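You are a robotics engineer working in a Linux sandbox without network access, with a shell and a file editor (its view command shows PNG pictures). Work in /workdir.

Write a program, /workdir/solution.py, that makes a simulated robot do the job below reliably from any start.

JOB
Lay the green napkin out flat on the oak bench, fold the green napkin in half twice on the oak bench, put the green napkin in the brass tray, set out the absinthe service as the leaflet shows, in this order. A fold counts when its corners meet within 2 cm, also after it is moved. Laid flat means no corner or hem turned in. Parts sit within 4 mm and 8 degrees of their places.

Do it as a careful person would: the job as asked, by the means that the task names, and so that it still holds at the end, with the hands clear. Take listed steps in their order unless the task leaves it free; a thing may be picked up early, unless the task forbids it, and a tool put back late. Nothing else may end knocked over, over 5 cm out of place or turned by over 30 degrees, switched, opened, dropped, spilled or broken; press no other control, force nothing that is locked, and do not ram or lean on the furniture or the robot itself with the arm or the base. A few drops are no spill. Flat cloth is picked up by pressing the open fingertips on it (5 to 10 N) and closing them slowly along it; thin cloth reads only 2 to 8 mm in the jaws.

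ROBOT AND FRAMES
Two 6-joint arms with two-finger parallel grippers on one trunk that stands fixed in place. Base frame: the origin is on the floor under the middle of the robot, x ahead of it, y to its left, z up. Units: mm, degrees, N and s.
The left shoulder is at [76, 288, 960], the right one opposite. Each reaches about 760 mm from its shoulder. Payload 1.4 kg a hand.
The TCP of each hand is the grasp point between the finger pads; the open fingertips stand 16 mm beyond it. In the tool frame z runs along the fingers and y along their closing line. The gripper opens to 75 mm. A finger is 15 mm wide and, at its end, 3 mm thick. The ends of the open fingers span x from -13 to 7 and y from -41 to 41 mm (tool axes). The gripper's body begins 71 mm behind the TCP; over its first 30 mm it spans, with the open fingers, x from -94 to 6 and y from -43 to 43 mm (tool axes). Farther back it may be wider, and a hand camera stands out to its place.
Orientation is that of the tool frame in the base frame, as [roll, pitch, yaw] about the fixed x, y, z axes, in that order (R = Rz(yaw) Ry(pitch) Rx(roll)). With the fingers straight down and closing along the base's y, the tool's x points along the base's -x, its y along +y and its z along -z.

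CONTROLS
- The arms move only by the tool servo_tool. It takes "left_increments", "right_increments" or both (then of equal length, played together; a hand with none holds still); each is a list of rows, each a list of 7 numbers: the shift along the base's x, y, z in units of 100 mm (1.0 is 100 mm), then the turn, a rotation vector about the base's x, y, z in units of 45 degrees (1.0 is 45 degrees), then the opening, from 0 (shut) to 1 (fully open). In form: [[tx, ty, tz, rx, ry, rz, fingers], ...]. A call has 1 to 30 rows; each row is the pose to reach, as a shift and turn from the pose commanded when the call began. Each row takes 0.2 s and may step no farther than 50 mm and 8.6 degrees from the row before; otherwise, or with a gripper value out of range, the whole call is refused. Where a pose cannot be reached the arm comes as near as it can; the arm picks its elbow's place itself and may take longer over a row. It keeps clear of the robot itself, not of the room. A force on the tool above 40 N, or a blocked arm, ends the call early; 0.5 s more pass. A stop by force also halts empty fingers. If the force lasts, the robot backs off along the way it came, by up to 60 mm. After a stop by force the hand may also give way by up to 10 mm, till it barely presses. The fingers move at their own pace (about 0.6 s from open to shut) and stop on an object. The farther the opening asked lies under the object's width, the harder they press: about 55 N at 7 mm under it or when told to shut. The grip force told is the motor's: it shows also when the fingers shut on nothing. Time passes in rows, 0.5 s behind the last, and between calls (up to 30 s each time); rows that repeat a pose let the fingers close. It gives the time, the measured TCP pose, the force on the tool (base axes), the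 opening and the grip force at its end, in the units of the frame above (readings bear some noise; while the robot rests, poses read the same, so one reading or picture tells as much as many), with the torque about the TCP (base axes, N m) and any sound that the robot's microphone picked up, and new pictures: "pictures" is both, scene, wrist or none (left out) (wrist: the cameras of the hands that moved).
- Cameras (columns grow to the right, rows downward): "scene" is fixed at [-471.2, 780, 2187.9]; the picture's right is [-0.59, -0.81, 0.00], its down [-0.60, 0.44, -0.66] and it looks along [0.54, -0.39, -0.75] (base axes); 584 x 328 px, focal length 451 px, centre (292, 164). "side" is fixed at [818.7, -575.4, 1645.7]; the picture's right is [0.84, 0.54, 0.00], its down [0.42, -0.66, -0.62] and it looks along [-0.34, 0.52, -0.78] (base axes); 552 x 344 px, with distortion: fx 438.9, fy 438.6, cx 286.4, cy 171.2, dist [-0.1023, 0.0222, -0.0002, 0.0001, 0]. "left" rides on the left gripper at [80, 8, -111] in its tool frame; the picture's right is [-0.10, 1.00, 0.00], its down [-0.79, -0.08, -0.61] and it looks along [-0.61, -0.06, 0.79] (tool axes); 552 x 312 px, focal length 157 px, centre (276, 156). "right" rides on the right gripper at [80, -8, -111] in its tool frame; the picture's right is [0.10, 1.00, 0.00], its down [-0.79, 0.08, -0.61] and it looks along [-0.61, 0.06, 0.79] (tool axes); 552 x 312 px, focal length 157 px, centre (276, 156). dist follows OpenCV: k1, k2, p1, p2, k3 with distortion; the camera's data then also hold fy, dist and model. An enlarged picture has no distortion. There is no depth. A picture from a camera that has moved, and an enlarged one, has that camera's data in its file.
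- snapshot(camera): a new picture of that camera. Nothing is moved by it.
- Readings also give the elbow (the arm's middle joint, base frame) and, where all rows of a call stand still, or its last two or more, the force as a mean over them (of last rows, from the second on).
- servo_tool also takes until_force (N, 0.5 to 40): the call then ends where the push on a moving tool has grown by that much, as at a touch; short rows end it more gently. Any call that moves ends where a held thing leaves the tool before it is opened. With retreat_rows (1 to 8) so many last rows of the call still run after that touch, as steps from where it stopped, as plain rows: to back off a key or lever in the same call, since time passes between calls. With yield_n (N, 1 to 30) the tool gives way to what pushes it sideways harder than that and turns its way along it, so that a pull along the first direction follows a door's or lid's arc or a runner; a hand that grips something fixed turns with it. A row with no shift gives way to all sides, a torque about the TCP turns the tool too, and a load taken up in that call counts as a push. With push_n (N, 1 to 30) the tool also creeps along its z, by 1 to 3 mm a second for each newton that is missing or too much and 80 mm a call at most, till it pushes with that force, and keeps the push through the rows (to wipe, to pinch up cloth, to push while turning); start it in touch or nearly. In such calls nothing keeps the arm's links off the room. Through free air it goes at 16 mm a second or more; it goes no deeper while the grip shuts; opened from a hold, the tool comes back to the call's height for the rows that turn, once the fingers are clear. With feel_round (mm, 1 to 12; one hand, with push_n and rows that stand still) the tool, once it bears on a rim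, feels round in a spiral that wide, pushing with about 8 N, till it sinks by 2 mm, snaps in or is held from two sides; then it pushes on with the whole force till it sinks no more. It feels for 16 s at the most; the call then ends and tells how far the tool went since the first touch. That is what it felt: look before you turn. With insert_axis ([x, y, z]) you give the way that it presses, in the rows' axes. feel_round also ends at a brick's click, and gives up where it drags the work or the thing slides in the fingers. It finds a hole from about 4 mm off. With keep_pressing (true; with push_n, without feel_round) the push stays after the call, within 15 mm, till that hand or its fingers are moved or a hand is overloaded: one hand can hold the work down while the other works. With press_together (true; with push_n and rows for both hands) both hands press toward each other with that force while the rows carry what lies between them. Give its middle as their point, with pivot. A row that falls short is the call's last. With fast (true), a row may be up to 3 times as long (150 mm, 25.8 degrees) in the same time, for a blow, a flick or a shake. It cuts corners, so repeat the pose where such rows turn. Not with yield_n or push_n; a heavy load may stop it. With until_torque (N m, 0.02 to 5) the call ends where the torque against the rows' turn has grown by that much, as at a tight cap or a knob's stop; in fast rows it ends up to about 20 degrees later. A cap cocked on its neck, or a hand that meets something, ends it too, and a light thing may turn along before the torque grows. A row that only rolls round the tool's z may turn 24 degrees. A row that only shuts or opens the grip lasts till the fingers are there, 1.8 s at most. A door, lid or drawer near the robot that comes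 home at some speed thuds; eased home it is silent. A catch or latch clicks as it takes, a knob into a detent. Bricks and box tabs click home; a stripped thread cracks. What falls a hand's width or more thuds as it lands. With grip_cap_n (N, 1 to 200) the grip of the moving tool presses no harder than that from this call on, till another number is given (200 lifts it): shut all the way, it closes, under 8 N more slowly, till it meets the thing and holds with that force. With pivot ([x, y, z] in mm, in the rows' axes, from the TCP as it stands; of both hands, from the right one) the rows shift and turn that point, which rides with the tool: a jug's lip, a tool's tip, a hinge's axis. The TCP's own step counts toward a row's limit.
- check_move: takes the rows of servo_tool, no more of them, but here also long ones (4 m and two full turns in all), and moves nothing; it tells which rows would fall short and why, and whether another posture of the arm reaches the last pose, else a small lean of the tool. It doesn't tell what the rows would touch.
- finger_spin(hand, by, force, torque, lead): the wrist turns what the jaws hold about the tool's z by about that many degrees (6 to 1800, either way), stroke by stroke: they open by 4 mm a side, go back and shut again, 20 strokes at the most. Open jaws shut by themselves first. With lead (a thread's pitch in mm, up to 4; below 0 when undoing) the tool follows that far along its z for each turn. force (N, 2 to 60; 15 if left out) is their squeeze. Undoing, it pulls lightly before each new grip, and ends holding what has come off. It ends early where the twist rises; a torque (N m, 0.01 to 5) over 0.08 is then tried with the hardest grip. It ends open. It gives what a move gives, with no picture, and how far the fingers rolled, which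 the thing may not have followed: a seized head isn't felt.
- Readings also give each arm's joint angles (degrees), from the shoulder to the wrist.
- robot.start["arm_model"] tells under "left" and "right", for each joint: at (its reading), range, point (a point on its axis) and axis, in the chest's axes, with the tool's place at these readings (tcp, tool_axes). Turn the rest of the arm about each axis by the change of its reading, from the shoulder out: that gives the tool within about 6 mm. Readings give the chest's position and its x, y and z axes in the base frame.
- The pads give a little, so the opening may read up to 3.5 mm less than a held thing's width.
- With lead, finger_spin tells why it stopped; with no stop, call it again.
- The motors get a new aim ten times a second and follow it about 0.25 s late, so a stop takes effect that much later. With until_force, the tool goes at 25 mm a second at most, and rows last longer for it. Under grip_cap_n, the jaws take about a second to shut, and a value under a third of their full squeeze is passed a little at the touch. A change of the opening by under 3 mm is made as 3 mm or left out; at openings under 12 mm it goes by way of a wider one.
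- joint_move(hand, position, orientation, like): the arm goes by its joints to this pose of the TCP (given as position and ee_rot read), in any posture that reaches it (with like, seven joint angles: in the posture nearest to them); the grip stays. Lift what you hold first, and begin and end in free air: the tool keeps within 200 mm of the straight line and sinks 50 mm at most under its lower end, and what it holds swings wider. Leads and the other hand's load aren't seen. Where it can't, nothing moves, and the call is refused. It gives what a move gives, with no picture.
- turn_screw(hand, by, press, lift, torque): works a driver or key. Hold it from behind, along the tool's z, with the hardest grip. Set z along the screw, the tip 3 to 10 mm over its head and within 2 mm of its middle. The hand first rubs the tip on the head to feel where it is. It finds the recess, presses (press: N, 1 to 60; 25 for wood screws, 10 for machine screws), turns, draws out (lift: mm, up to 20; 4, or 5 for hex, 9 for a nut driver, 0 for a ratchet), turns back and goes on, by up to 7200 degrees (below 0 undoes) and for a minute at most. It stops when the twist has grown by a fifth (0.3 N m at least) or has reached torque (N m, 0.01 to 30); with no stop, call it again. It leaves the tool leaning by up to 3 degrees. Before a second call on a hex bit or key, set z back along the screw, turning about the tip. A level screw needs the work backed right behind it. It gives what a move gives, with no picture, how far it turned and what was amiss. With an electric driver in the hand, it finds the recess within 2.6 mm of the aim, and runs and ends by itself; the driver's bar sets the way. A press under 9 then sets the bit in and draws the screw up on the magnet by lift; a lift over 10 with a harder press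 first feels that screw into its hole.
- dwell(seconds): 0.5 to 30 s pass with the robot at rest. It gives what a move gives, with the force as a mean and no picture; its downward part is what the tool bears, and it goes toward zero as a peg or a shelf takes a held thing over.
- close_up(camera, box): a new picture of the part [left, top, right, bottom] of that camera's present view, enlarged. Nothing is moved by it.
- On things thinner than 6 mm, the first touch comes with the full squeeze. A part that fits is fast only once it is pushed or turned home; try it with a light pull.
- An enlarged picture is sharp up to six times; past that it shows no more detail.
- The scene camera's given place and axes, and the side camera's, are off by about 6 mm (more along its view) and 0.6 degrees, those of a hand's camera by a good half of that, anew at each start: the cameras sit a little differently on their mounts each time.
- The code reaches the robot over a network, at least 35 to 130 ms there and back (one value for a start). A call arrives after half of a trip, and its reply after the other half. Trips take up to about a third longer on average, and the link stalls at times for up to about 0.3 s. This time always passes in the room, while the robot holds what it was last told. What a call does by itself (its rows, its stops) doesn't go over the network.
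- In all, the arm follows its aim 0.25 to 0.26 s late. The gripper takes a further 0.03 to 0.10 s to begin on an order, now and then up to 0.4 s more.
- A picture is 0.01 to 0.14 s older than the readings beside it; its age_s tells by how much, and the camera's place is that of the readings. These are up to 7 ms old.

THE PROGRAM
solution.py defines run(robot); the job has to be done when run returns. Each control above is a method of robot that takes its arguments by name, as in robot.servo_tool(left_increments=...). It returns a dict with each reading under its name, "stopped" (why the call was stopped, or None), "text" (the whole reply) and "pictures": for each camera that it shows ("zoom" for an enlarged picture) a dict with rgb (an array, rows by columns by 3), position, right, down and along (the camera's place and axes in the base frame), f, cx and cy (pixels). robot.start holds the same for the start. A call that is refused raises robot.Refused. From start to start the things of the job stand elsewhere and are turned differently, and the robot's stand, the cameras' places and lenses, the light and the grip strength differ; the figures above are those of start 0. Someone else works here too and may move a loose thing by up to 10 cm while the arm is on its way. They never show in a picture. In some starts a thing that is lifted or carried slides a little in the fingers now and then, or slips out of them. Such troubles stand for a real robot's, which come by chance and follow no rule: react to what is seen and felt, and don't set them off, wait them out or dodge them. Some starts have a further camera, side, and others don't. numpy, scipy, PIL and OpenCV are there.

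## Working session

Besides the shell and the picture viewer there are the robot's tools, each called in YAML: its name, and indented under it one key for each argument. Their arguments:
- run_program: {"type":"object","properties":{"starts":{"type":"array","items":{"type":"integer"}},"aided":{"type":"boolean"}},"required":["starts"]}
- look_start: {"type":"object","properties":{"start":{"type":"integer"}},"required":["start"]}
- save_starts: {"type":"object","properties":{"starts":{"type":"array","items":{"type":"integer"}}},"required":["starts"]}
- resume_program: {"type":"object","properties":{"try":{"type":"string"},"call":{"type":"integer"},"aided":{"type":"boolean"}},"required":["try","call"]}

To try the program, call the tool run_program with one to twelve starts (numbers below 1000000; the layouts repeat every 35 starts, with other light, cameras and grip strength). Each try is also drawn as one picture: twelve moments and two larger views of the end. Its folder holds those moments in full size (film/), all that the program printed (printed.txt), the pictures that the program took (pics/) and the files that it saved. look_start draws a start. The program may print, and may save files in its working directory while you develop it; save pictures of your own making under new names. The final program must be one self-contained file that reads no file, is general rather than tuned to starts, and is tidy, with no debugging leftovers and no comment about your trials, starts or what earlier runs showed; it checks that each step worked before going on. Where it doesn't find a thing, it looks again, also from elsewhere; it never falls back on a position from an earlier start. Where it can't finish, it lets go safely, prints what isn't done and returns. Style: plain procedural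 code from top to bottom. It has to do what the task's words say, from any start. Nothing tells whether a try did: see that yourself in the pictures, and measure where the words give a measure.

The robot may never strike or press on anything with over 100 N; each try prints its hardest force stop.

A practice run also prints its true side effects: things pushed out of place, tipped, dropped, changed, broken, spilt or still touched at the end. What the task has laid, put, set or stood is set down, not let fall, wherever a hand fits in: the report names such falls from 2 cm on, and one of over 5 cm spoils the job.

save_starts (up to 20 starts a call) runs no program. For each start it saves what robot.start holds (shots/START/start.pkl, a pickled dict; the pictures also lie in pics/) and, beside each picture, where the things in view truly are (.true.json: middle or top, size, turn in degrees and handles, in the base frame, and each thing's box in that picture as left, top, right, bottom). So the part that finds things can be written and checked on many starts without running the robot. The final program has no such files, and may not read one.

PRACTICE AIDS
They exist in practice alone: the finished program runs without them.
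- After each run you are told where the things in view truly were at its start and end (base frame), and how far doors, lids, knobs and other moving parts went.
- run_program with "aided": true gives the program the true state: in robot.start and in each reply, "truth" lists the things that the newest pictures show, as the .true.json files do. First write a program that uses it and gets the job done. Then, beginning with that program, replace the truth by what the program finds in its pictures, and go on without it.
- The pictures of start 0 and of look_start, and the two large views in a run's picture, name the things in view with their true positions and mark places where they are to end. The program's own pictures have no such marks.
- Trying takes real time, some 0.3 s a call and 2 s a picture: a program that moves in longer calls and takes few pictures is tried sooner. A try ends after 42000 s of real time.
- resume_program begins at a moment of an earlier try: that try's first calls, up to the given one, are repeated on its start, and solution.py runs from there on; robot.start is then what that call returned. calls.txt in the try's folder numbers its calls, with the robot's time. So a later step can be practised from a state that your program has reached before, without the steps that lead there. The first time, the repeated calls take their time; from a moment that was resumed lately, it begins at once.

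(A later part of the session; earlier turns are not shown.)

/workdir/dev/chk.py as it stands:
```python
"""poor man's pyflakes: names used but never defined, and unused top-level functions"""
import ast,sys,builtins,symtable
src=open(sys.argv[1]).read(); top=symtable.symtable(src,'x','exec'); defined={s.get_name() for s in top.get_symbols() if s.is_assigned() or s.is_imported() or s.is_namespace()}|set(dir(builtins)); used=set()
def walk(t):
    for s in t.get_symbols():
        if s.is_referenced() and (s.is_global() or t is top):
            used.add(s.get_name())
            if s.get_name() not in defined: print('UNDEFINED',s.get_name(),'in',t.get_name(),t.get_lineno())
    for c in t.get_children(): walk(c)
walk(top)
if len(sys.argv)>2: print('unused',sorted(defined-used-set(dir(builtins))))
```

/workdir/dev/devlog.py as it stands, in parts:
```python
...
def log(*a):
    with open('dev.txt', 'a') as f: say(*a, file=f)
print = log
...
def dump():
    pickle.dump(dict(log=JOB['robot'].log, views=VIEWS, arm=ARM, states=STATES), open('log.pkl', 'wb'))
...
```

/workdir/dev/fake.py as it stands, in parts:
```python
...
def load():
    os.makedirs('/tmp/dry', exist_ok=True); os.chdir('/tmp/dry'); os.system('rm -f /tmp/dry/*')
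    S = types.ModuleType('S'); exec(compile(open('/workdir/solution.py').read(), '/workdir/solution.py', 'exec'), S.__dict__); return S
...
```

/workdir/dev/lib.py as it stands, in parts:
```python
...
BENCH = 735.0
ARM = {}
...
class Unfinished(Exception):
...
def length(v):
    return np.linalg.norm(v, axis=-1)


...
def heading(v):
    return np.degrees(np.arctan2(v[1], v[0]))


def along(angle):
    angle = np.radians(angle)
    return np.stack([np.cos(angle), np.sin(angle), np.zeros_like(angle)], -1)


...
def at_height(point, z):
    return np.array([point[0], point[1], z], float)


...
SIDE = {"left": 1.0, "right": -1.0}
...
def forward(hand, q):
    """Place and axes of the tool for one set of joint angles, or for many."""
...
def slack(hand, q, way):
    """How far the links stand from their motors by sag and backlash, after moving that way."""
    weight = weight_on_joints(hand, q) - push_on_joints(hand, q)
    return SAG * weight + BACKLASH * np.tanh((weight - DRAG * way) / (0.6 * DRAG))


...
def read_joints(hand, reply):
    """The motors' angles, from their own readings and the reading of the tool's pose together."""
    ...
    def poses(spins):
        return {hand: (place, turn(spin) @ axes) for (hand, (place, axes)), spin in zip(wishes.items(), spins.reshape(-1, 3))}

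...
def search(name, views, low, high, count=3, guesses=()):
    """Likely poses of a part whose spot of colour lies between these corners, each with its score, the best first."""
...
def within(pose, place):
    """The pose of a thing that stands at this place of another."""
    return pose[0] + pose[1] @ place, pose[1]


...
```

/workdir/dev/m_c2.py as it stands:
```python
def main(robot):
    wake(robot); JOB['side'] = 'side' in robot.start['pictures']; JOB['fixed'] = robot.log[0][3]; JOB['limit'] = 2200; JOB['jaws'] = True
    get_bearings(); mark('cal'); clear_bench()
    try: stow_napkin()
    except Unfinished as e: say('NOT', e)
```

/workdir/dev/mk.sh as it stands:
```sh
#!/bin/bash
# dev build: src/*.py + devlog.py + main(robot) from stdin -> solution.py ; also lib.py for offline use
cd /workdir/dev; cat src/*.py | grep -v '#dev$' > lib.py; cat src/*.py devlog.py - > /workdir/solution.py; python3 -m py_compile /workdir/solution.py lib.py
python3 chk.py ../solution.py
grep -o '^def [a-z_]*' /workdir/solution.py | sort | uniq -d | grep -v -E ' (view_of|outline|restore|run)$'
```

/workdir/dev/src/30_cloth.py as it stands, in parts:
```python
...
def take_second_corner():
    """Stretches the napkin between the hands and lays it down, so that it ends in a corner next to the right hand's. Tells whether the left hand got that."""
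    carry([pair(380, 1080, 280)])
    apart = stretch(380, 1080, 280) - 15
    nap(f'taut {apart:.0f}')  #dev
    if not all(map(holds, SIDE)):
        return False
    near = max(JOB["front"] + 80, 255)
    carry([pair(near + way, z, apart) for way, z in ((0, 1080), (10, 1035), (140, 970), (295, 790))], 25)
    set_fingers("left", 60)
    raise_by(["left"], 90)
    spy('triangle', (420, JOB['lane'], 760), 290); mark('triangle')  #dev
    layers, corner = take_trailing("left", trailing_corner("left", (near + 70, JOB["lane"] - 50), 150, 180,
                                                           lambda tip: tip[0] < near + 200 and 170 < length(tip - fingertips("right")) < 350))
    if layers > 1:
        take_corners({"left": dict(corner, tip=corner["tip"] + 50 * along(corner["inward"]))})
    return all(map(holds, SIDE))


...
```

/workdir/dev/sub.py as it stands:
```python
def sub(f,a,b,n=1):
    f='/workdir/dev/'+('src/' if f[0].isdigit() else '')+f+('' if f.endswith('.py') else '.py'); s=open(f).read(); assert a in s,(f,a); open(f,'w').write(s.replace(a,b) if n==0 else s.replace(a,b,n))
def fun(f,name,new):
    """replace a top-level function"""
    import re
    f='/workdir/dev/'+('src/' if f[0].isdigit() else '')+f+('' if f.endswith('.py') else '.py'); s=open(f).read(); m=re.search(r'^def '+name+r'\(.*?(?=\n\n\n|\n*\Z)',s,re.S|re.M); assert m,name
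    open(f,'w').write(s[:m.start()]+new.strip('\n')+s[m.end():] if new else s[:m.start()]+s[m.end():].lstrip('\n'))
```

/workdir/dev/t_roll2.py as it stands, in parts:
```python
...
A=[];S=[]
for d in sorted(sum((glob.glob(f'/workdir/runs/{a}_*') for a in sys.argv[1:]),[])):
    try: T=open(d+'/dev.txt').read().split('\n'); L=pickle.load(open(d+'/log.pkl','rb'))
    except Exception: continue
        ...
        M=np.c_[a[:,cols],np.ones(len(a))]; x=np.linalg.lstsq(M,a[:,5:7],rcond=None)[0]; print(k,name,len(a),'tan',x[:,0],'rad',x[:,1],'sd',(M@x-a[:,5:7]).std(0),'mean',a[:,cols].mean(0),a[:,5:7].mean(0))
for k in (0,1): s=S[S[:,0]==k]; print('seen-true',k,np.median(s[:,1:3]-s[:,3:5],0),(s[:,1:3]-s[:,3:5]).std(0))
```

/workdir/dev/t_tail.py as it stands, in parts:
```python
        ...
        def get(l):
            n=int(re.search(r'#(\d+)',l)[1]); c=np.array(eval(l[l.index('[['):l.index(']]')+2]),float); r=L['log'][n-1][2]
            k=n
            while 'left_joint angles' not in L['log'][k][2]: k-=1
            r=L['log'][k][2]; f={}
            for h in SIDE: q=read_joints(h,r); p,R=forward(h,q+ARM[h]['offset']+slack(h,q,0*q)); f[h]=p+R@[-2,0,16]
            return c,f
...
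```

View /workdir/view/z.png

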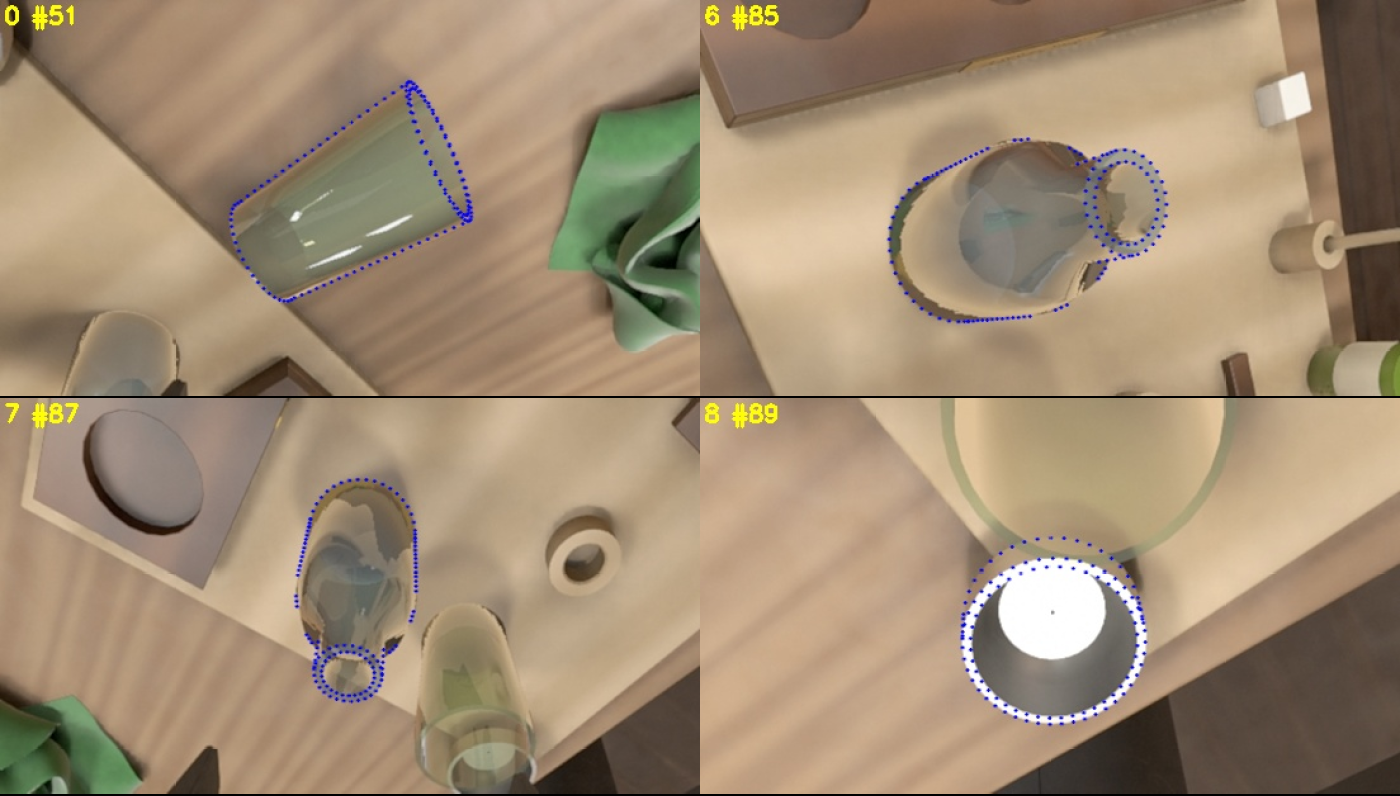

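```bash
cd /workdir/dev; sed -n 1,100p src/15_plan.py; python3 - <<'E'
import pickle,numpy as np
L=pickle.load(open('/workdir/runs/125_start466/log.pkl','rb'))
for k in (96,97,98):
    e=L['log'][k]; t=e[2].get('text',''); print(k+1,e[0],t[t.index('right_position'):][:900].replace('\n',' | '))
E
```

```text
# ---------------------------------------------------------------- finding ways

def strain(hand, place, axes, alone=False, posts=None, berth=83):
    """What it costs to hold this pose: nothing in an easy posture with room all round."""
    poses = {hand: (place, axes)} if alone else {hand: (place, axes), other_hand(hand): ARM[other_hand(hand)]["aim"]}
    return 3 * max(0, 54 - joints(hand, place, axes)[2]) + 20 * max(0, 5 - leeway(hand, place, axes)) + 4 * max(0, 5 - clearance(poses, posts, berth))


def resting(hand):
    """A pose out of the other arm's way."""
    return np.array([330.0, 330 * SIDE[hand], 1010]), pointing(0, 14)


def reaching(hand, place, yaw):
    """Downward tool axes that close across `yaw` as far as the wrist turns, leant out just enough for an easy posture."""
    out = heading(place - SHOULDER[hand])
    for lean in range(0, 85, 2):
        axes = pointing(out + np.clip(wrap(yaw - out), -108, 108), lean, out)
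        q = joints(hand, place, axes)
        if q[2] > 55 + max(0, 20 - lean) / 2 and q[3] < 80:
            break
    return axes


def easiest(wishes, start):
    """Poses at the wished places, turned away from the wished axes only as far as reach and room demand, and their cost."""
    def poses(spins):
        return {hand: (place, turn(spin) @ axes) for (hand, (place, axes)), spin in zip(wishes.items(), spins.reshape(-1, 3))}

    def faults(spins):
        both = {**{hand: ARM[hand]["aim"] for hand in SIDE}, **poses(spins)}
        q = np.array([joints(hand, *both[hand]) - ARM[hand]["offset"] for hand in wishes])
        tight = np.maximum(0, np.maximum(RANGE[:, 0] + [6, 6, 34, 6, 6, 6] - q, q - RANGE[:, 1] + 6))
        return np.r_[(spins.reshape(-1, 3) / [14, 14, 7]).ravel(), tight.ravel(), max(0, 16 - clearance(both)) / 1.5]

    def solve(first):
        spins = np.concatenate([turn_of(first[hand] @ axes.T) for hand, (_, axes) in wishes.items()])
        return least_squares(faults, spins + 0.01, x_scale=10, ftol=0.002, max_nfev=25)

    fit = solve({hand: start[hand][1] for hand in wishes})
    if fit.cost > 300:
        fit = min(fit, solve({hand: reaching(hand, wishes[hand][0], yaw_of(hand, start[hand])) for hand in wishes}), key=lambda fit: fit.cost)
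    return poses(fit.x), fit.cost


def yaw_of(hand, pose=None):
    q = joints(hand, *(pose or ARM[hand]["aim"]))
    return -SIDE[hand] * (q[0] - q[5])


def raised(hand, pose, height):
    place = at_height(pose[0], max(height, pose[0][2]))
    return place, pose[1] if strain(hand, place, pose[1], alone=True) < 30 else reaching(hand, place, yaw_of(hand, pose))


def arc(hand, start, end, shares):
    """Poses on the joint-wise way between two poses, the tool kept as high as the lower of them."""
    first, last = joints(hand, *start), joints(hand, *end)
    places, axes = forward(hand, first + np.outer(shares, last - first))
    places[:, 2] = np.maximum(places[:, 2], min(start[0][2], end[0][2]))
    return list(zip(places, axes))


def swing(goals, grip=None, **options):
    """Takes the hands together, joint-wise, to their poses."""
    count = 1
    for hand, goal in goals.items():
        places, axes = map(np.array, zip(*arc(hand, ARM[hand]["aim"], goal, np.linspace(0, 1, 9))))
        count = max(count, 1 + int(8 * max(length(np.diff(places, axis=0)).max() / 42,
                                           length(turn_of(axes[1:] @ axes[:-1].transpose(0, 2, 1))).max() / 7.6)))
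    return follow({hand: arc(hand, ARM[hand]["aim"], goal, np.arange(1, count + 1) / count) for hand, goal in goals.items()}, grip, **options)


def room_on_way(legs):
    """The least clearance on a row of swings."""
    poses, room = {hand: ARM[hand]["aim"] for hand in SIDE}, np.inf
    for leg in legs:
        ways = [arc(hand, poses[hand], leg.get(hand, poses[hand]), np.linspace(0.08, 1, 12)) for hand in SIDE]
        room = min(room, *(clearance(dict(zip(SIDE, pair))) for pair in zip(*ways)))
        poses.update(leg)
    return room


def way_to(goals):
    """The first of some rows of swings to these poses that keeps clear of everything, or None."""
    now = {hand: ARM[hand]["aim"] for hand in SIDE}
    enough = min(15, clearance(now) - 2, clearance({**now, **goals}) - 2)
    up, over = ({hand: raised(hand, poses[hand], 950) for hand in goals} for poses in (now, goals))
    ways = [[goals], [up, goals], [over, goals], [up, over, goals]]
    for hand in goals:
        ways += [[up, {hand: resting(hand)}, over, goals], [up, {hand: over[hand]}, over, goals]]
    ways.append([up, {hand: resting(hand) for hand in goals}, over, goals])
    best = None
    for legs in ways:
        room = room_on_way(legs)
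        if best is None or room > best[0]:
            best = room, legs
        if room >= enough:
97 servo_tool right_position: [252.1, -123.8, 776.8] | right_ee_rot: [175.9, 9.3, 121.2] | right_force: [-1.0, 1.8, 8.6] | right_mean force: [-2.16, 1.79, 8.22] | right_ft_torque: [-0.36, -0.54, 0.04] | right_opening: 72.0 | right_gripper_force: 0.2 | right_joint angles: [39.3, 13.7, 0.0, 140.7, 22.9, 99.8, 97.5] | right_elbow: [123.9, -248.0, 1217.2] | right joints allow a turn about the tool's z of: [20.0, 0.0] | chest position: [-0.1, -0.0, 960.0] | chest axes: [[1.0, 0.0, 0.0001], [0.0, 1.0, -0.0001], [-0.0001, 0.0001, 1.0]]
98 servo_tool right_position: [252.9, -123.4, 776.7] | right_ee_rot: [175.7, 9.4, 121.1] | right_force: [-0.9, 2.2, 6.7] | right_mean force: [-1.52, 1.5, 7.11] | right_ft_torque: [-0.26, -0.42, 0.04] | right_opening: 74.9 | right_gripper_force: 0.0 | right_joint angles: [39.3, 13.8, 0.0, 140.7, 22.6, 99.9, 97.6] | right_elbow: [124.1, -247.1, 1216.1] | right joints allow a turn about the tool's z of: [20.0, 0.0] | chest position: [-0.1, -0.0, 960.0] | chest axes: [[1.0, 0.0, 0.0001], [0.0, 1.0, -0.0001], [-0.0001, 0.0001, 1.0]]
99 servo_tool right_position: [242.0, -129.8, 781.8] | right_ee_rot: [178.4, 9.1, 121.6] | right_force: [-0.5, 0.3, 0.5] | right_ft_torque: [-0.03, 0.02, 0.0] | right_opening: 74.9 | right_gripper_force: 0.1 | right_joint angles: [39.3, 12.4, 0.0, 140.6, 26.7, 99.3, 97.6] | right_elbow: [119.0, -250.9, 1218.2] | right joints allow a turn about the tool's z of: [10.0, -150.0] | chest position: [-0.0, -0.1, 960.0] | chest axes: [[1.0, 0.0, 0.0], [0.0, 1.0, 0.0], [0.0, 0.0, 1.0]] | stops so far: 1, the hardest at 40 N | stopped in row 4 (right hand): the force on the tool passed its limit at 40 N (the readings are from after the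 stop); the commanded pose is now the measured one
```

```bash
cd /workdir/dev; sed -n 100,125p src/15_plan.py; grep -n "HAND_BALLS" -A6 src/10_arm.py | sed -n 1,62p; cat t_stop.py | head -30
```

```text
        if room >= enough:
            break
    log('   travel', len(best[1]), round(best[0]), round(enough)) if len(best[1]) > 1 or best[0] < 0 else None  #dev
    return best[1] if best[0] >= min(enough, 0) - 8 else None


def travel(goals, grip=None):
    """Takes the hands to their poses; if they are stopped, anew by way of their resting poses."""
    def arrive(poses):
        legs = way_to(poses)
        if not legs:
            raise Unfinished("the arms have no clear way")
        return not any(swing(leg, grip)["stopped"] for leg in legs)

    if not arrive(goals):
        arrive({hand: resting(hand) for hand in goals})
        arrive(goals)


def glide(poses, step=35, **options):
    """Takes the hands together along straight lines to their poses."""
    count = max(len(line(ARM[hand]["aim"], pose, step)) for hand, pose in poses.items())
    return follow({hand: line(ARM[hand]["aim"], pose, step, count) for hand, pose in poses.items()}, **options)


def shift(ways, step=35, **options):
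278:HAND_BALLS = np.array([[-44, 0, -235, 84], [-44, 0, -166, 62], [-44, 0, -112, 42], [30, 0, -135, 22], [85, 0, -118, 30]]
279-                      + [[x, y, z, radius] for y in (-30, 30) for x, z, radius in ((-78, -87, 22), (-44, -87, 24), (-10, -87, 22), (-55, -55, 18),
280-                                                                                  (-20, -50, 24), (-12, -20, 18))], float)
281-
282-
283-def balls(hand, place, axes):
284-    """Balls that cover the hand, the forearm and the upper arm near the elbow."""
--
290:    return np.r_[np.c_[place + HAND_BALLS[:, :3] @ axes.T, HAND_BALLS[:, 3]], np.c_[np.r_[upper_arm, forearm], np.full(7, 60)]]
291-
292-
293-def room_between(one, other):
294-    """The room between the balls of two arms, for one posture of each or many. The robot gives its elbows a wider berth."""
295-    one, other = one[..., None, :], other[..., None, :, :]
296:    berth = 30 * (np.arange(other.shape[-2]) == len(HAND_BALLS) + 2)
297-    return (length(one[..., :3] - other[..., :3]) - one[..., 3] - other[..., 3] - np.maximum(berth[:, None], berth)).min((-2, -1))
298-
299-
300-def clearance(poses, posts=None, berth=83):
301-    """The least room that the arms have, from each other, the trunk, the bench and these posts (x, y, radius, top)."""
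302-    parts = [balls(hand, *pose) for hand, pose in poses.items()]
from common import *
import lib as S
L=load('102_start412'); S.ARM.update(L['arm']); S.JOB.update(L['states'][max(L['states'])][2])
V=[v for v in L['views'] if 'stopper' in v.get('poses',{}) and 'rgb' in v and v['n']>1200]
print([v['n'] for v in V])
for a,b in zip(V,V[1:]):
    if b['n']-a['n']==2 and np.allclose(a['poses']['stopper'][0],b['poses']['stopper'][0]):
        pose=a['poses']['stopper']; spot=S.within(pose,23*S.Z)[0]
        f=S.search('stopper',[a,b],spot-30,spot+30,1,[pose]); print(a['n'],round(S.tilt_of(f[0][0])),round(f[0][1],2),a['truth']['stopper']['tilt'])
        if a['n'] in (1222,1290):
            grid=np.stack(np.meshgrid(*map(np.arange,spot-30,spot+30,(9,9,13.5)),indexing='ij'),-1); t=S.tint_scores('stopper',grid,[a,b]); sp=grid.reshape(-1,3)[t.argmax()]; print(sp.round(),a['truth']['stopper']['centre'])
            for g in S.first_guesses('stopper',sp,[a,b]):
                p,s=S.refit('stopper',g,[a,b],3,.45); print('  ',g[0].round(),round(S.tilt_of(g)),round(S.heading(g[1][:,2])),'->',S.within(p,15.5*S.Z)[0].round(),round(S.tilt_of(p)),round(s,2))
            c=np.array(a['truth']['stopper']['centre'])+(0,7,0); o=[]
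            for yaw in range(0,360,15):
                R=S.turn(yaw*S.Z)@S.turn(65*S.Y); g=(c-15.5*R[:,2],R); p,s=S.refit('stopper',g,[a,b],3,.45)
                o.append((round(float(s),2),yaw,round(float(S.edge_scorer('stopper',p,[a,b],2.5)(p[0][None],p[1][None])[0]),2),round(S.tilt_of(p)),round(S.heading(p[1][:,2])),S.within(p,23*S.Z)[0].round().tolist(),S.skin('stopper',p)[:,2].min().round()))
            for x in sorted(o)[-5:]: print(x)
            print([round(float(S.edge_scorer('stopper',g,[a,b],2.5)(g[0][None],g[1][None])[0]),2) for g in S.first_guesses('stopper',sp,[a,b])])
```

```bash
cd /workdir/dev; sed -n 283,312p src/10_arm.py; cat > t_trunk.py <<'E'
import sys,glob,pickle,numpy as np
from lib import *
import re
rows=[]
for d in sorted(glob.glob('/workdir/runs/1*_start*')):
    try: L=pickle.load(open(d+'/log.pkl','rb'))
    except Exception: continue
    ARM.update(L['arm']); best={}
    for n,e in enumerate(L['log']):
        r=e[2]
        if not isinstance(r,dict) or 'right_joint angles' not in r: continue
        for h in SIDE:
            p=np.array(r[h+'_position']); 
            if p[0]>300: continue
            R=Rotation.from_euler('xyz',r[h+'_ee_rot'],degrees=True).as_matrix()
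            c=p+R@[85,0,-118]; T=length(np.array(r[h+'_ft_torque'])[:2])
            if c[0]<225 and abs(c[1])<200 and c[2]<930: rows.append((d[-12:].split('/')[-1],n,h[0],*c.round(),round(T,2),round(heading(R[:,0])),r[h+'_force']))
pickle.dump(rows,open('trunk.pkl','wb'))
seen=set()
for r in sorted(rows,key=lambda r:r[3]):
    if (r[0],r[1]//8) in seen: continue
    seen.add((r[0],r[1]//8)); print(*r)
E
timeout 550 python3 t_trunk.py | head -50
```

```text
def balls(hand, place, axes):
    """Balls that cover the hand, the forearm and the upper arm near the elbow."""
    q = joints(hand, place, axes)
    upper, fore, _ = link_angles(q)
    out = along(-SIDE[hand] * q[0])
    upper_arm = SHOULDER[hand] + 20 * out + np.outer([0.5, 0.75, 1], UPPER_ARM * (np.sin(upper) * out + np.cos(upper) * Z))
    forearm = upper_arm[-1] + np.outer([0.25, 0.5, 0.75, 1], FOREARM * (np.sin(fore) * out + np.cos(fore) * Z))
    return np.r_[np.c_[place + HAND_BALLS[:, :3] @ axes.T, HAND_BALLS[:, 3]], np.c_[np.r_[upper_arm, forearm], np.full(7, 60)]]


def room_between(one, other):
    """The room between the balls of two arms, for one posture of each or many. The robot gives its elbows a wider berth."""
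    one, other = one[..., None, :], other[..., None, :, :]
    berth = 30 * (np.arange(other.shape[-2]) == len(HAND_BALLS) + 2)
    return (length(one[..., :3] - other[..., :3]) - one[..., 3] - other[..., 3] - np.maximum(berth[:, None], berth)).min((-2, -1))


def clearance(poses, posts=None, berth=83):
    """The least room that the arms have, from each other, the trunk, the bench and these posts (x, y, radius, top)."""
    parts = [balls(hand, *pose) for hand, pose in poses.items()]
    every = np.concatenate(parts)
    posts = JOB.get("posts", []) if posts is None else posts
    room = min((length(np.maximum(every[:, [0, 2]] - TRUNK + (25, 37), 0)) - berth).min(), (every[:, 2] - every[:, 3]).min() - BENCH)
    if len(posts):
        posts = np.array(posts)
        gaps = np.maximum([cdist(every[:, :2], posts[:, :2]) - posts[:, 2], every[:, 2:3] - posts[:, 3]], 0)
        room = min(room, (np.hypot(*gaps) - every[:, 3:]).min())
    return min(room, room_between(*parts)) if len(parts) == 2 else room
102_start404 833 r 144.0 -189.0 905.0 0.02 -152 [0.5, -1.5, 0.7]
102_start419 611 r 153.0 -175.0 917.0 0.01 177 [0.3, -0.1, 0.8]
102_start419 616 r 153.0 -174.0 890.0 0.02 177 [-0.3, -0.1, 0.7]
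100_start359 558 r 165.0 -129.0 905.0 0.02 175 [0.4, 0.8, 0.5]
100_start357 68 r 166.0 -163.0 878.0 0.03 -165 [-0.1, 0.2, 0.0]
102_start404 811 r 166.0 -161.0 919.0 0.02 178 [0.1, 0.1, 0.0]
102_start404 794 r 168.0 -160.0 916.0 0.05 178 [1.2, -0.5, 1.4]
102_start404 776 r 171.0 -161.0 917.0 0.01 178 [0.4, -1.1, 1.3]
101_start376 88 r 173.0 -130.0 902.0 0.0 163 [0.2, 0.6, 0.3]
100_start356 196 r 176.0 -31.0 888.0 0.01 130 [1.6, 0.0, -0.7]
102_start396 105 r 176.0 -76.0 920.0 0.02 137 [-0.6, -0.2, 0.7]
100_start351 193 r 179.0 -51.0 888.0 0.02 125 [2.2, 0.1, -1.1]
100_start355 948 r 182.0 -157.0 921.0 0.07 120 [-1.1, 0.5, 2.0]
100_start355 953 r 182.0 -156.0 889.0 0.01 120 [0.3, -0.1, 0.8]
125_start466 94 r 183.0 -45.0 905.0 0.01 121 [0.5, -0.3, 1.0]
102_start396 91 r 184.0 -42.0 905.0 0.05 121 [0.4, -0.9, 0.8]
125_start466 98 r 185.0 -44.0 885.0 0.04 122 [-0.5, 0.3, 0.5]
102_start396 96 r 187.0 -44.0 895.0 0.07 120 [-0.1, -0.2, -1.0]
102_start404 520 r 187.0 -37.0 918.0 0.0 -123 [0.4, -0.3, -1.5]
102_start404 518 r 194.0 -28.0 864.0 0.0 -123 [2.6, 3.0, 2.1]
100_start356 200 r 195.0 -35.0 885.0 0.03 130 [0.3, 1.6, -0.2]
125_start465 221 r 195.0 -123.0 924.0 0.03 -127 [0.4, 0.5, -0.7]
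100_start352 184 r 196.0 -80.0 870.0 0.03 -123 [0.0, 0.1, 5.7]
102_start404 361 r 196.0 -57.0 917.0 0.02 -127 [0.8, 0.3, -0.1]
100_start352 183 r 197.0 -80.0 873.0 0.04 -123 [1.2, 1.0, -1.2]
101_start373 357 r 199.0 -138.0 916.0 0.06 -135 [-1.4, -0.3, -0.1]
100_start360 521 r 200.0 -63.0 871.0 0.06 141 [0.0, 0.5, 0.8]
100_start356 552 r 201.0 -143.0 893.0 0.05 121 [0.5, -1.0, 1.7]
102_start404 222 r 201.0 -44.0 917.0 0.04 -127 [1.1, 0.6, -1.1]
109_start432 252 r 201.0 -128.0 878.0 0.01 -138 [0.0, -1.0, 0.9]
100_start350 326 l 202.0 65.0 886.0 0.04 91 [0.7, -1.6, -0.4]
125_start467 253 r 202.0 -131.0 877.0 0.06 -144 [1.1, 0.6, -0.3]
100_start356 550 r 203.0 -145.0 922.0 0.02 121 [0.2, 0.6, 0.0]
102_start402 361 l 203.0 36.0 906.0 0.04 87 [1.2, -1.8, -0.9]
109_start422 307 r 203.0 -111.0 918.0 0.04 -129 [-0.1, 0.3, -1.2]
109_start449 411 l 203.0 -7.0 894.0 0.02 96 [1.4, -2.4, -1.2]
126_start474 250 r 203.0 -51.0 919.0 0.04 -126 [0.2, 0.1, -1.3]
100_start355 464 r 205.0 -141.0 871.0 0.04 -134 [0.5, 0.4, 1.5]
102_start404 282 r 205.0 -64.0 871.0 0.03 -126 [0.2, 1.8, 0.1]
102_start404 359 r 205.0 -50.0 864.0 0.09 -127 [3.0, 2.4, 2.0]
109_start421 389 l 205.0 36.0 909.0 0.05 89 [0.7, -2.2, -0.9]
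125_start456 412 l 205.0 37.0 912.0 0.03 87 [1.6, -2.7, -1.5]
126_start472 626 l 205.0 34.0 906.0 0.03 89 [1.2, -1.3, -0.2]
100_start351 437 l 206.0 42.0 910.0 0.03 89 [0.0, -2.1, -1.6]
100_start354 270 l 206.0 158.0 877.0 0.03 -136 [0.8, 0.0, -1.5]
100_start354 272 l 206.0 158.0 877.0 0.01 -136 [1.7, 0.4, -1.5]
125_start457 188 r 206.0 -114.0 871.0 0.02 -127 [0.8, 0.8, -0.5]
126_start469 281 r 206.0 -55.0 921.0 0.01 -125 [0.5, -0.6, -0.9]
100_start354 284 l 207.0 159.0 884.0 0.06 -136 [1.3, -1.2, -1.3]
100_start355 463 r 207.0 -137.0 869.0 0.03 -133 [2.8, 1.8, 3.1]Exception ignored on flushing sys.stdout:
BrokenPipeError: [Errno 32] Broken pipe
```

```bash
cd /workdir/dev; grep -n "^TRUNK" src/*.py; python3 - <<'E'
import pickle
rows=pickle.load(open('trunk.pkl','rb'))
for r in rows:
    if r[6]>0.25 and r[3]<222 and r[2]=='r' and 60<r[7]<175: print(*r)
print()
for r in rows:
    if r[5]<882 and r[3]<205 and r[6]<.12: print(*r[:8])
E
```

```text
src/10_arm.py:13:TRUNK = np.array([160, 860])  # its front and its top
102_start396 94 r 190.0 -42.0 878.0 0.47 121 [-2.0, 2.2, 5.7]
102_start396 95 r 190.0 -42.0 878.0 0.45 121 [-1.3, 1.2, 6.0]
125_start466 96 r 192.0 -40.0 879.0 0.65 121 [-1.0, 1.8, 8.6]
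125_start466 97 r 192.0 -40.0 879.0 0.49 121 [-0.9, 2.2, 6.7]
126_start488 267 r 209.0 16.0 871.0 0.27 128 [1.1, -1.2, 9.7]

100_start352 183 r 197.0 -80.0 873.0 0.04 -123
100_start352 184 r 196.0 -80.0 870.0 0.03 -123
100_start357 68 r 166.0 -163.0 878.0 0.03 -165
100_start357 69 r 166.0 -163.0 878.0 0.01 -165
100_start357 70 r 166.0 -163.0 878.0 0.07 -165
100_start360 521 r 200.0 -63.0 871.0 0.06 141
100_start360 522 r 202.0 -63.0 871.0 0.03 141
100_start360 524 r 201.0 -63.0 842.0 0.03 142
100_start360 525 r 201.0 -63.0 842.0 0.05 142
100_start360 526 r 201.0 -63.0 841.0 0.0 142
100_start360 527 r 201.0 -63.0 875.0 0.05 142
101_start373 356 r 203.0 -131.0 869.0 0.04 -136
101_start376 91 r 174.0 -129.0 873.0 0.02 163
101_start376 92 r 174.0 -129.0 872.0 0.01 163
101_start376 93 r 175.0 -129.0 872.0 0.01 163
102_start404 221 r 203.0 -45.0 869.0 0.03 -127
102_start404 517 r 200.0 -22.0 863.0 0.04 -123
102_start404 518 r 194.0 -28.0 864.0 0.0 -123
102_start404 519 r 194.0 -28.0 863.0 0.02 -123
109_start432 252 r 201.0 -128.0 878.0 0.01 -138
125_start465 216 r 200.0 -79.0 878.0 0.04 -127
125_start465 217 r 200.0 -80.0 876.0 0.03 -127
125_start465 218 r 203.0 -116.0 873.0 0.04 -127
125_start465 219 r 199.0 -119.0 873.0 0.04 -127
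125_start465 220 r 197.0 -125.0 876.0 0.03 -128
125_start467 253 r 202.0 -131.0 877.0 0.06 -144
```

```bash
cd /workdir/dev; python3 - <<'E'
from sub import *
sub('10_arm','''TRUNK = np.array([160, 860])  # its front and its top
''','''TRUNK = np.array([160, 860])  # its front and its top
CAMERA_BOUNDS = np.array([194, 128, 886])  # a hand's camera meets the trunk within these
''')
sub('10_arm','''(every[:, 2] - every[:, 3]).min() - BENCH)
    if len(posts):''','''(every[:, 2] - every[:, 3]).min() - BENCH,
               *((abs(within(pose, CAMERA_BALL[:3])[0]) - CAMERA_BOUNDS).max() for pose in poses.values()))
    if len(posts):''')
sub('10_arm','''HAND_BALLS = np.array([[-44, 0, -235, 84], [-44, 0, -166, 62], [-44, 0, -112, 42], [30, 0, -135, 22], [85, 0, -118, 30]]''','''CAMERA_BALL = np.array([85, 0, -118, 30])
HAND_BALLS = np.array([[-44, 0, -235, 84], [-44, 0, -166, 62], [-44, 0, -112, 42], [30, 0, -135, 22], CAMERA_BALL]''')
E
grep -n "^def within" -A3 src/*.py
cat > t_tail2.py <<'E'
import sys,glob,pickle,re,numpy as np
from lib import *
for d in sorted(sum((glob.glob(f'/workdir/runs/{a}_*') for a in sys.argv[1:]),[])):
    T=open(d+'/dev.txt').read().split('\n'); L=pickle.load(open(d+'/log.pkl','rb')); ARM.update(L['arm'])
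    def tips(k,h):
        while 'left_joint angles' not in L['log'][k][2]: k-=1
        r=L['log'][k][2]; q=read_joints(h,r); p,R=forward(h,q+ARM[h]['offset']+slack(h,q,0*q)); return p+R@[-2,0,16],R,r[h+'_opening']
    def get(l): return int(re.search(r'#(\d+)',l)[1]), np.array(eval(l[l.index('[['):l.index(']]')+2]),float)
    i=next((i for i,l in enumerate(T) if l.startswith('triangle')),None)
    if i is None: continue
    n0,c0=get(T[i]); j=next((j for j in range(i,len(T)) if T[j].startswith('taut')),None)
    if j is None: continue
    n1,c1=get(T[j]); f,R,op=tips(n1,'left'); k=length(c1-f).argmin()
    seen_=[l for l in T[i:j] if 'corners' in l][-1]; s=eval(seen_.split('corners')[1])[0]
    # pressed pose
    m=[x for x in range(n0+3,n1) if 'left_joint angles' in L['log'][x][2] and tips(x,'left')[0][2]<745]
    a=[x for x in m if tips(x,'left')[2]>45][-1]; b=[x for x in m if x>a][0]
    fa,Ra,_=tips(a,'left'); fb,_,ob=tips(b,'left'); u=along(s[1]); v=along(s[1]+90)
    lk=[x for x in T[j:] if 'lacks' in x][:3]
    print(d[-12:-9],d[-3:],'seen-true',round((at_height(np.r_[s[0],0],0)-at_height(c0[k],0))@u),round((np.r_[s[0],0]-c0[k])@v),'inw',s[1],'f',s[2],'mid',round((fa-c0[k])@u),round((fa-c0[k])@v),'moved',round((fb-fa)@u),'tail',round(length(c1[k]-f)),(c1[k]-f).round(),'op',op,[x.split('] [')[2].split(', ')[3] for x in lk])
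E
./mk.sh < m_c2.py; python3 t_tail2.py 109 125 126
```

```text
src/45_find_parts.py:17:def within(pose, place):
src/45_find_parts.py-18-    """The pose of a thing that stands at this place of another."""
src/45_find_parts.py-19-    return pose[0] + pose[1] @ place, pose[1]
src/45_find_parts.py-20-
109 420 seen-true 0 6 inw 19 f 1.5 mid 50 7 moved 9 tail 17 [  8.   4. -14.] op 2.0 ['0', '0', '0']
109 421 seen-true 5 -4 inw 18 f 2.1 mid 54 -3 moved 12 tail 11 [-10.  -1.  -4.] op 1.9 ['0', '0', '0']
109 422 seen-true -1 0 inw 23 f 2.3 mid 48 -2 moved 1 tail 39 [ -2.  26. -29.] op 1.7 ['16', '0', '0']
109 425 seen-true -1 0 inw 16 f 2.7 mid 50 -1 moved 13 tail 34 [-14.  -4. -31.] op 1.5 ['0', '0', '0']
109 426 seen-true -1 -1 inw 18 f 3.2 mid 47 -4 moved 16 tail 13 [-3. 12. -6.] op 1.6 ['0', '0', '0']
109 427 seen-true 4 5 inw 20 f 1.9 mid 55 5 moved 10 tail 31 [ 15.  -6. -26.] op 1.7 ['0', '0', '0']
109 432 seen-true 11 1 inw 19 f 1.7 mid 60 -1 moved 13 tail 10 [-6. -7. -4.] op 1.8 ['0', '0', '0']
109 436 seen-true -2 4 inw 24 f 1.8 mid 48 4 moved 11 tail 27 [  3.   6. -26.] op 1.7 ['0', '0', '0']
109 442 seen-true -5 0 inw 19 f 2.5 mid 45 -2 moved 13 tail 38 [-14.   1. -35.] op 1.5 ['0', '0', '0']
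109 445 seen-true -8 -1 inw 14 f 2.4 mid 42 -3 moved 11 tail 13 [ 8.  7. -8.] op 1.9 ['0', '0', '0']
109 449 seen-true -12 -5 inw 17 f 2.9 mid 39 -4 moved 0 tail 9 [-4. -7. -4.] op 1.9 ['19', '0', '0']
109 450 seen-true -3 -8 inw 22 f 1.6 mid 47 -9 moved 11 tail 30 [-14.  25. -10.] op 1.7 ['0', '0', '0']
125 455 seen-true 0 5 inw 16 f 2.3 mid 49 5 moved 14 tail 10 [ 8. -6. -1.] op 1.9 ['20', '19', '13']
125 456 seen-true 6 -2 inw 21 f 3.0 mid 55 -2 moved 12 tail 36 [-14.  22. -24.] op 1.6 ['0', '0', '0']
125 457 seen-true -1 -1 inw 18 f 1.9 mid 48 1 moved 15 tail 28 [ -1.  10. -27.] op 1.7 ['0', '0', '0']
125 458 seen-true -5 -9 inw 24 f 1.8 mid 44 -14 moved 10 tail 45 [ -5.  34. -28.] op 1.7 ['0', '56', '30']
125 460 seen-true -2 0 inw 6 f 2.0 mid 46 -4 moved 8 tail 10 [ 8. -5. -4.] op 2.2 ['28', '27', '0']
125 461 seen-true -1 -1 inw 12 f 2.8 mid 48 -3 moved 12 tail 5 [ 2.  2. -4.] op 2.0 ['0', '0', '0']
125 462 seen-true 2 5 inw 14 f 1.8 mid 49 1 moved 11 tail 22 [  6.  -2. -21.] op 1.6 ['0', '0', '0']
125 463 seen-true 9 -1 inw 18 f 2.1 mid 57 -1 moved 12 tail 28 [-12.   9. -23.] op 1.7 ['0', '0', '0']
125 464 seen-true 5 0 inw 17 f 2.0 mid 51 -4 moved 15 tail 26 [ -4.  -5. -25.] op 1.8 ['0', '0', '0']
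125 465 seen-true 11 -6 inw 18 f 2.4 mid 56 -22 moved 8 tail 37 [-14.   7. -33.] op 1.9 ['0', '0', '0']
125 466 seen-true -15 116 inw -17 f 10.6 mid 70 68 moved 7 tail 86 [-27.  21. -79.] op 1.9 ['0', '38', '0']
125 467 seen-true 12 -1 inw 23 f 2.2 mid 63 -1 moved 11 tail 20 [ 16.   3. -13.] op 1.7 ['0', '0', '0']
126 468 seen-true -1 -2 inw 14 f 3.1 mid 48 0 moved 11 tail 38 [ 22.  18. -26.] op 1.4 ['23', '0', '0']
126 469 seen-true 2 0 inw 20 f 1.9 mid 47 -4 moved 16 tail 23 [  6.   2. -22.] op 1.7 ['0', '0', '0']
126 470 seen-true 5 -8 inw 20 f 3.2 mid 56 -8 moved 10 tail 32 [-24.   8. -20.] op 1.6 ['0', '18', '0']
126 471 seen-true -4 4 inw 19 f 2.0 mid 45 5 moved 9 tail 13 [  5. -11.  -6.] op 2.0 ['18', '0', '0']
126 472 seen-true 5 4 inw 22 f 2.4 mid 54 3 moved 12 tail 34 [ 19. -19. -22.] op 0.7 ['0', '0', '0']
126 473 seen-true -6 3 inw 23 f 2.7 mid 44 0 moved 9 tail 34 [ 17.  27. -10.] op 1.7 ['0', '0', '0']
126 474 seen-true -5 -2 inw 15 f 1.8 mid 45 1 moved 11 tail 26 [ -2.  22. -13.] op 1.7 ['0', '0', '0']
126 484 seen-true -12 -5 inw 16 f 2.9 mid 39 -5 moved 6 tail 26 [  2.  24. -10.] op 1.6 ['0', '0', '0']
126 485 seen-true -2 -8 inw 18 f 2.1 mid 48 -7 moved 14 tail 46 [-40.  -0. -23.] op 1.6 ['0', '0', '0']
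126 487 seen-true -7 1 inw 19 f 2.9 mid 43 2 moved 12 tail 34 [-23.  20. -15.] op 1.4 ['0', '0', '36']
126 488 seen-true 0 -4 inw 17 f 1.9 mid 51 -4 moved 15 tail 28 [ -8.  12. -24.] op 1.6 ['0', '0', '0']
126 489 seen-true 2 5 inw 20 f 2.7 mid 52 5 moved 10 tail 33 [ -0.  19. -27.] op 1.5 ['0', '0', '0']
```

```bash
cd /workdir/dev; grep -n "def restore" -A22 devlog.py; cat m_c2.py; sed -n 346,360p src/30_cloth.py; grep -n "^def four_corners" -A14 src/25_see_cloth.py; grep -n "^def corner_at" -A22 src/25_see_cloth.py
```

```text
34:def restore(robot, run, n):
35-    import glob
36-    d = pickle.load(open(glob.glob(f'/workdir/runs/{run}')[0] + '/log.pkl', 'rb'))
37-    tag, arm, job = d['states'][n]
38-    ARM.update(arm); JOB.update(job); JOB['robot'] = robot; JOB['reply'] = d['reply'][n] if n in d.get('reply', {}) else robot.start; robot.n = n
39-    JOB.setdefault('bench', {h: np.array([4.9, -0.27, -0.33]) for h in SIDE})
40-    for a in ARM.values(): a.setdefault('lens', (156.8, np.array([552, 312])))
41-def dump():
42-    pickle.dump(dict(log=JOB['robot'].log, views=VIEWS, arm=ARM, states=STATES), open('log.pkl', 'wb'))
43-def show(hand, tag=''):
44-    p, R = tool(hand); a = ARM[hand]; r = JOB['reply']
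45-    print(f"{tag} #{JOB['robot'].n} t={r['t']} {hand} p={p.round(1)} miss={(p - a['aim'][0]).round(1)} r={length(turn_of(R @ a['aim'][1].T)):.1f} F={r[hand + '_force']} open={r[hand + '_opening']} gf={r[hand + '_gripper_force']}")
46-def nap(tag='', cam='side'):
47-    cam = cam if cam in JOB['robot'].start.get('pictures', {cam: 0}) or JOB.get('side') else 'scene'
48-    JOB['robot'].snapshot(camera=cam); t = JOB['robot'].truth['green napkin']
49-    print(tag, f"#{JOB['robot'].n}", np.array(t['own_corners']).astype(int).tolist(), t['lies_open'], t['top_z'])
50-    return np.array(t['own_corners'])
51-np.set_printoptions(precision=2, suppress=True, linewidth=160)
52-def run(robot):
53-    robot = Logged(robot); JOB['robot'] = robot
54-    try:
55-        main(robot)
56-    except Exception:
--
109:def restore(robot, run, n):
110-    _restore(robot, run, n)
111-    if 'fixed' not in JOB: JOB['fixed'] = pickle.load(open(f'/workdir/runs/{run}/log.pkl', 'rb'))['log'][0][3]
112-_view_of2 = view_of
113-def view_of(hand, picture):
114-    v = _view_of2(hand, picture)
115-    if JOB.get('keep'): cv2.imwrite(f'v{len(VIEWS) - 1:04d}.png', v['rgb'][..., ::-1])
116-    return v
117-def layers():
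118-    JOB['keep'] = True; k = len(VIEWS); c = np.array([485, JOB['lane'] - 165, BENCH])
119-    inspect('left', square_round(c, 55), 1, 15, 260)
120-    for v in VIEWS[k:]: v['part'] = 'layers'; v['corners'] = JOB['robot'].truth['green napkin']['own_corners']
121-    JOB['keep'] = False
122-NAMES = {'board': 'absinthe board', 'plank': 'walnut serving plank', 'glass': 'reservoir glass', 'carafe': 'small carafe', 'miniature': 'absinthe miniature', 'bowl': 'dripper bowl', 'cube': 'absinthe sugar cube', 'stopper': 'carafe stopper', 'stirrer': 'stirrer'}
123-def off(n, p):
124-    t = JOB['robot'].truth.get(NAMES.get(n))
125-    if not t: return f"@{p[0].round().astype(int)} t{tilt_of(p):.0f}"
126-    return f"{(p[0] + p[1][:, 2] * (22.5 if n == 'plank' else extent(n)[1] / 2) - t['centre']).round(1)} t{tilt_of(p):.0f}/{t['tilt']}"
127-SK = [0]
128-def sketch(views, poses):
129-    for v in views:
130-        im = (255 * (v['rgb'] / 255.) ** .7).astype(np.uint8)
131-        for (n, pose), col in zip(poses.items(), ((0, 0, 255), (255, 0, 255))):
def main(robot):
    wake(robot); JOB['side'] = 'side' in robot.start['pictures']; JOB['fixed'] = robot.log[0][3]; JOB['limit'] = 2200; JOB['jaws'] = True
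    get_bearings(); mark('cal'); clear_bench()
    try: stow_napkin()
    except Unfinished as e: say('NOT', e)
    return dict(corner, askew=np.clip(wrap(96 - corner["inward"]), -30, 30)) if corner and hand == "right" else corner


def take_layer(hand, corner, way=45):
    """Pinches the napkin at a corner. Returns how many layers the hand got; of more than one it lets go again."""
    if not take_corners({hand: corner}, way):
        return 0
    if ARM[hand]["opening"] < 2.35 and not 2.45 < ARM[hand]["thickness"] < 5:
        return 1
    say('doubled', hand, end=' ')  #dev
    let_go({hand: ARM[hand]["aim"][0]})
    return 2


def beside(corner, side):
108:def four_corners(shape):
109-    """The corners of an outline that is nearly a rectangle, counter-clockwise."""
110-    tips = [corner["tip"] for corner in flat_corners(shape)]
111-    return np.array([min([tip for tip in tips if length(tip - corner) < 35] or [corner], key=lambda tip: length(tip - corner))
112-                     for corner in bounding_corners(shape)])
113-
114-
115-def edge_distance(view, point, way, asides, near, far):
116-    """How far from a point the cloth's straight edge lies that way, judged on lines so far to its left; NaN if it is not seen."""
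117-    steps = np.arange(near, far, 0.5)
118-    points = at_height(point, BENCH + 1) + np.asarray(asides)[:, None, None] * np.cross(Z, way) + steps[:, None] * way
119-    green, visible = shows_cloth(view, points), seen(view, points)
120-    edges = ndimage.binary_erosion(visible, np.ones((1, 9)))[:, 1:] & green[:, :-1] & ~ndimage.binary_closing(green, np.ones((1, 7)))[:, 1:]
121-    found = edges.any(1)
122-    if found.sum() < 4:
94:def corner_at(shape, point):
95-    """The flat corner at this point of an outline, or else the blunt end that stands for it."""
96-    near = shape[0][length(shape[0] - point) < 110]
97-    inward = heading(near.mean(0) - point)
98-    blunt = dict(tip=point + 8 * along(inward), inward=inward, fault=BLUNT, sharp=False, askew=0)
99-    return next((corner for corner in flat_corners(shape) if (corner["sharp"] or corner["fault"] < BLUNT) and length(corner["tip"] - point) < 30), blunt)
100-
101-
102-def bounding_corners(shape):
103-    """The corners of the least rectangle round an outline, counter-clockwise."""
104-    box = cv2.boxPoints(cv2.minAreaRect(shape[0][:, :2].astype(np.float32)))
105-    return np.array([at_height(point, BENCH + 1) for point in (box if cv2.contourArea(box, True) > 0 else box[::-1])])
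106-
107-
108-def four_corners(shape):
109-    """The corners of an outline that is nearly a rectangle, counter-clockwise."""
110-    tips = [corner["tip"] for corner in flat_corners(shape)]
111-    return np.array([min([tip for tip in tips if length(tip - corner) < 35] or [corner], key=lambda tip: length(tip - corner))
112-                     for corner in bounding_corners(shape)])
113-
114-
115-def edge_distance(view, point, way, asides, near, far):
116-    """How far from a point the cloth's straight edge lies that way, judged on lines so far to its left; NaN if it is not seen."""
```

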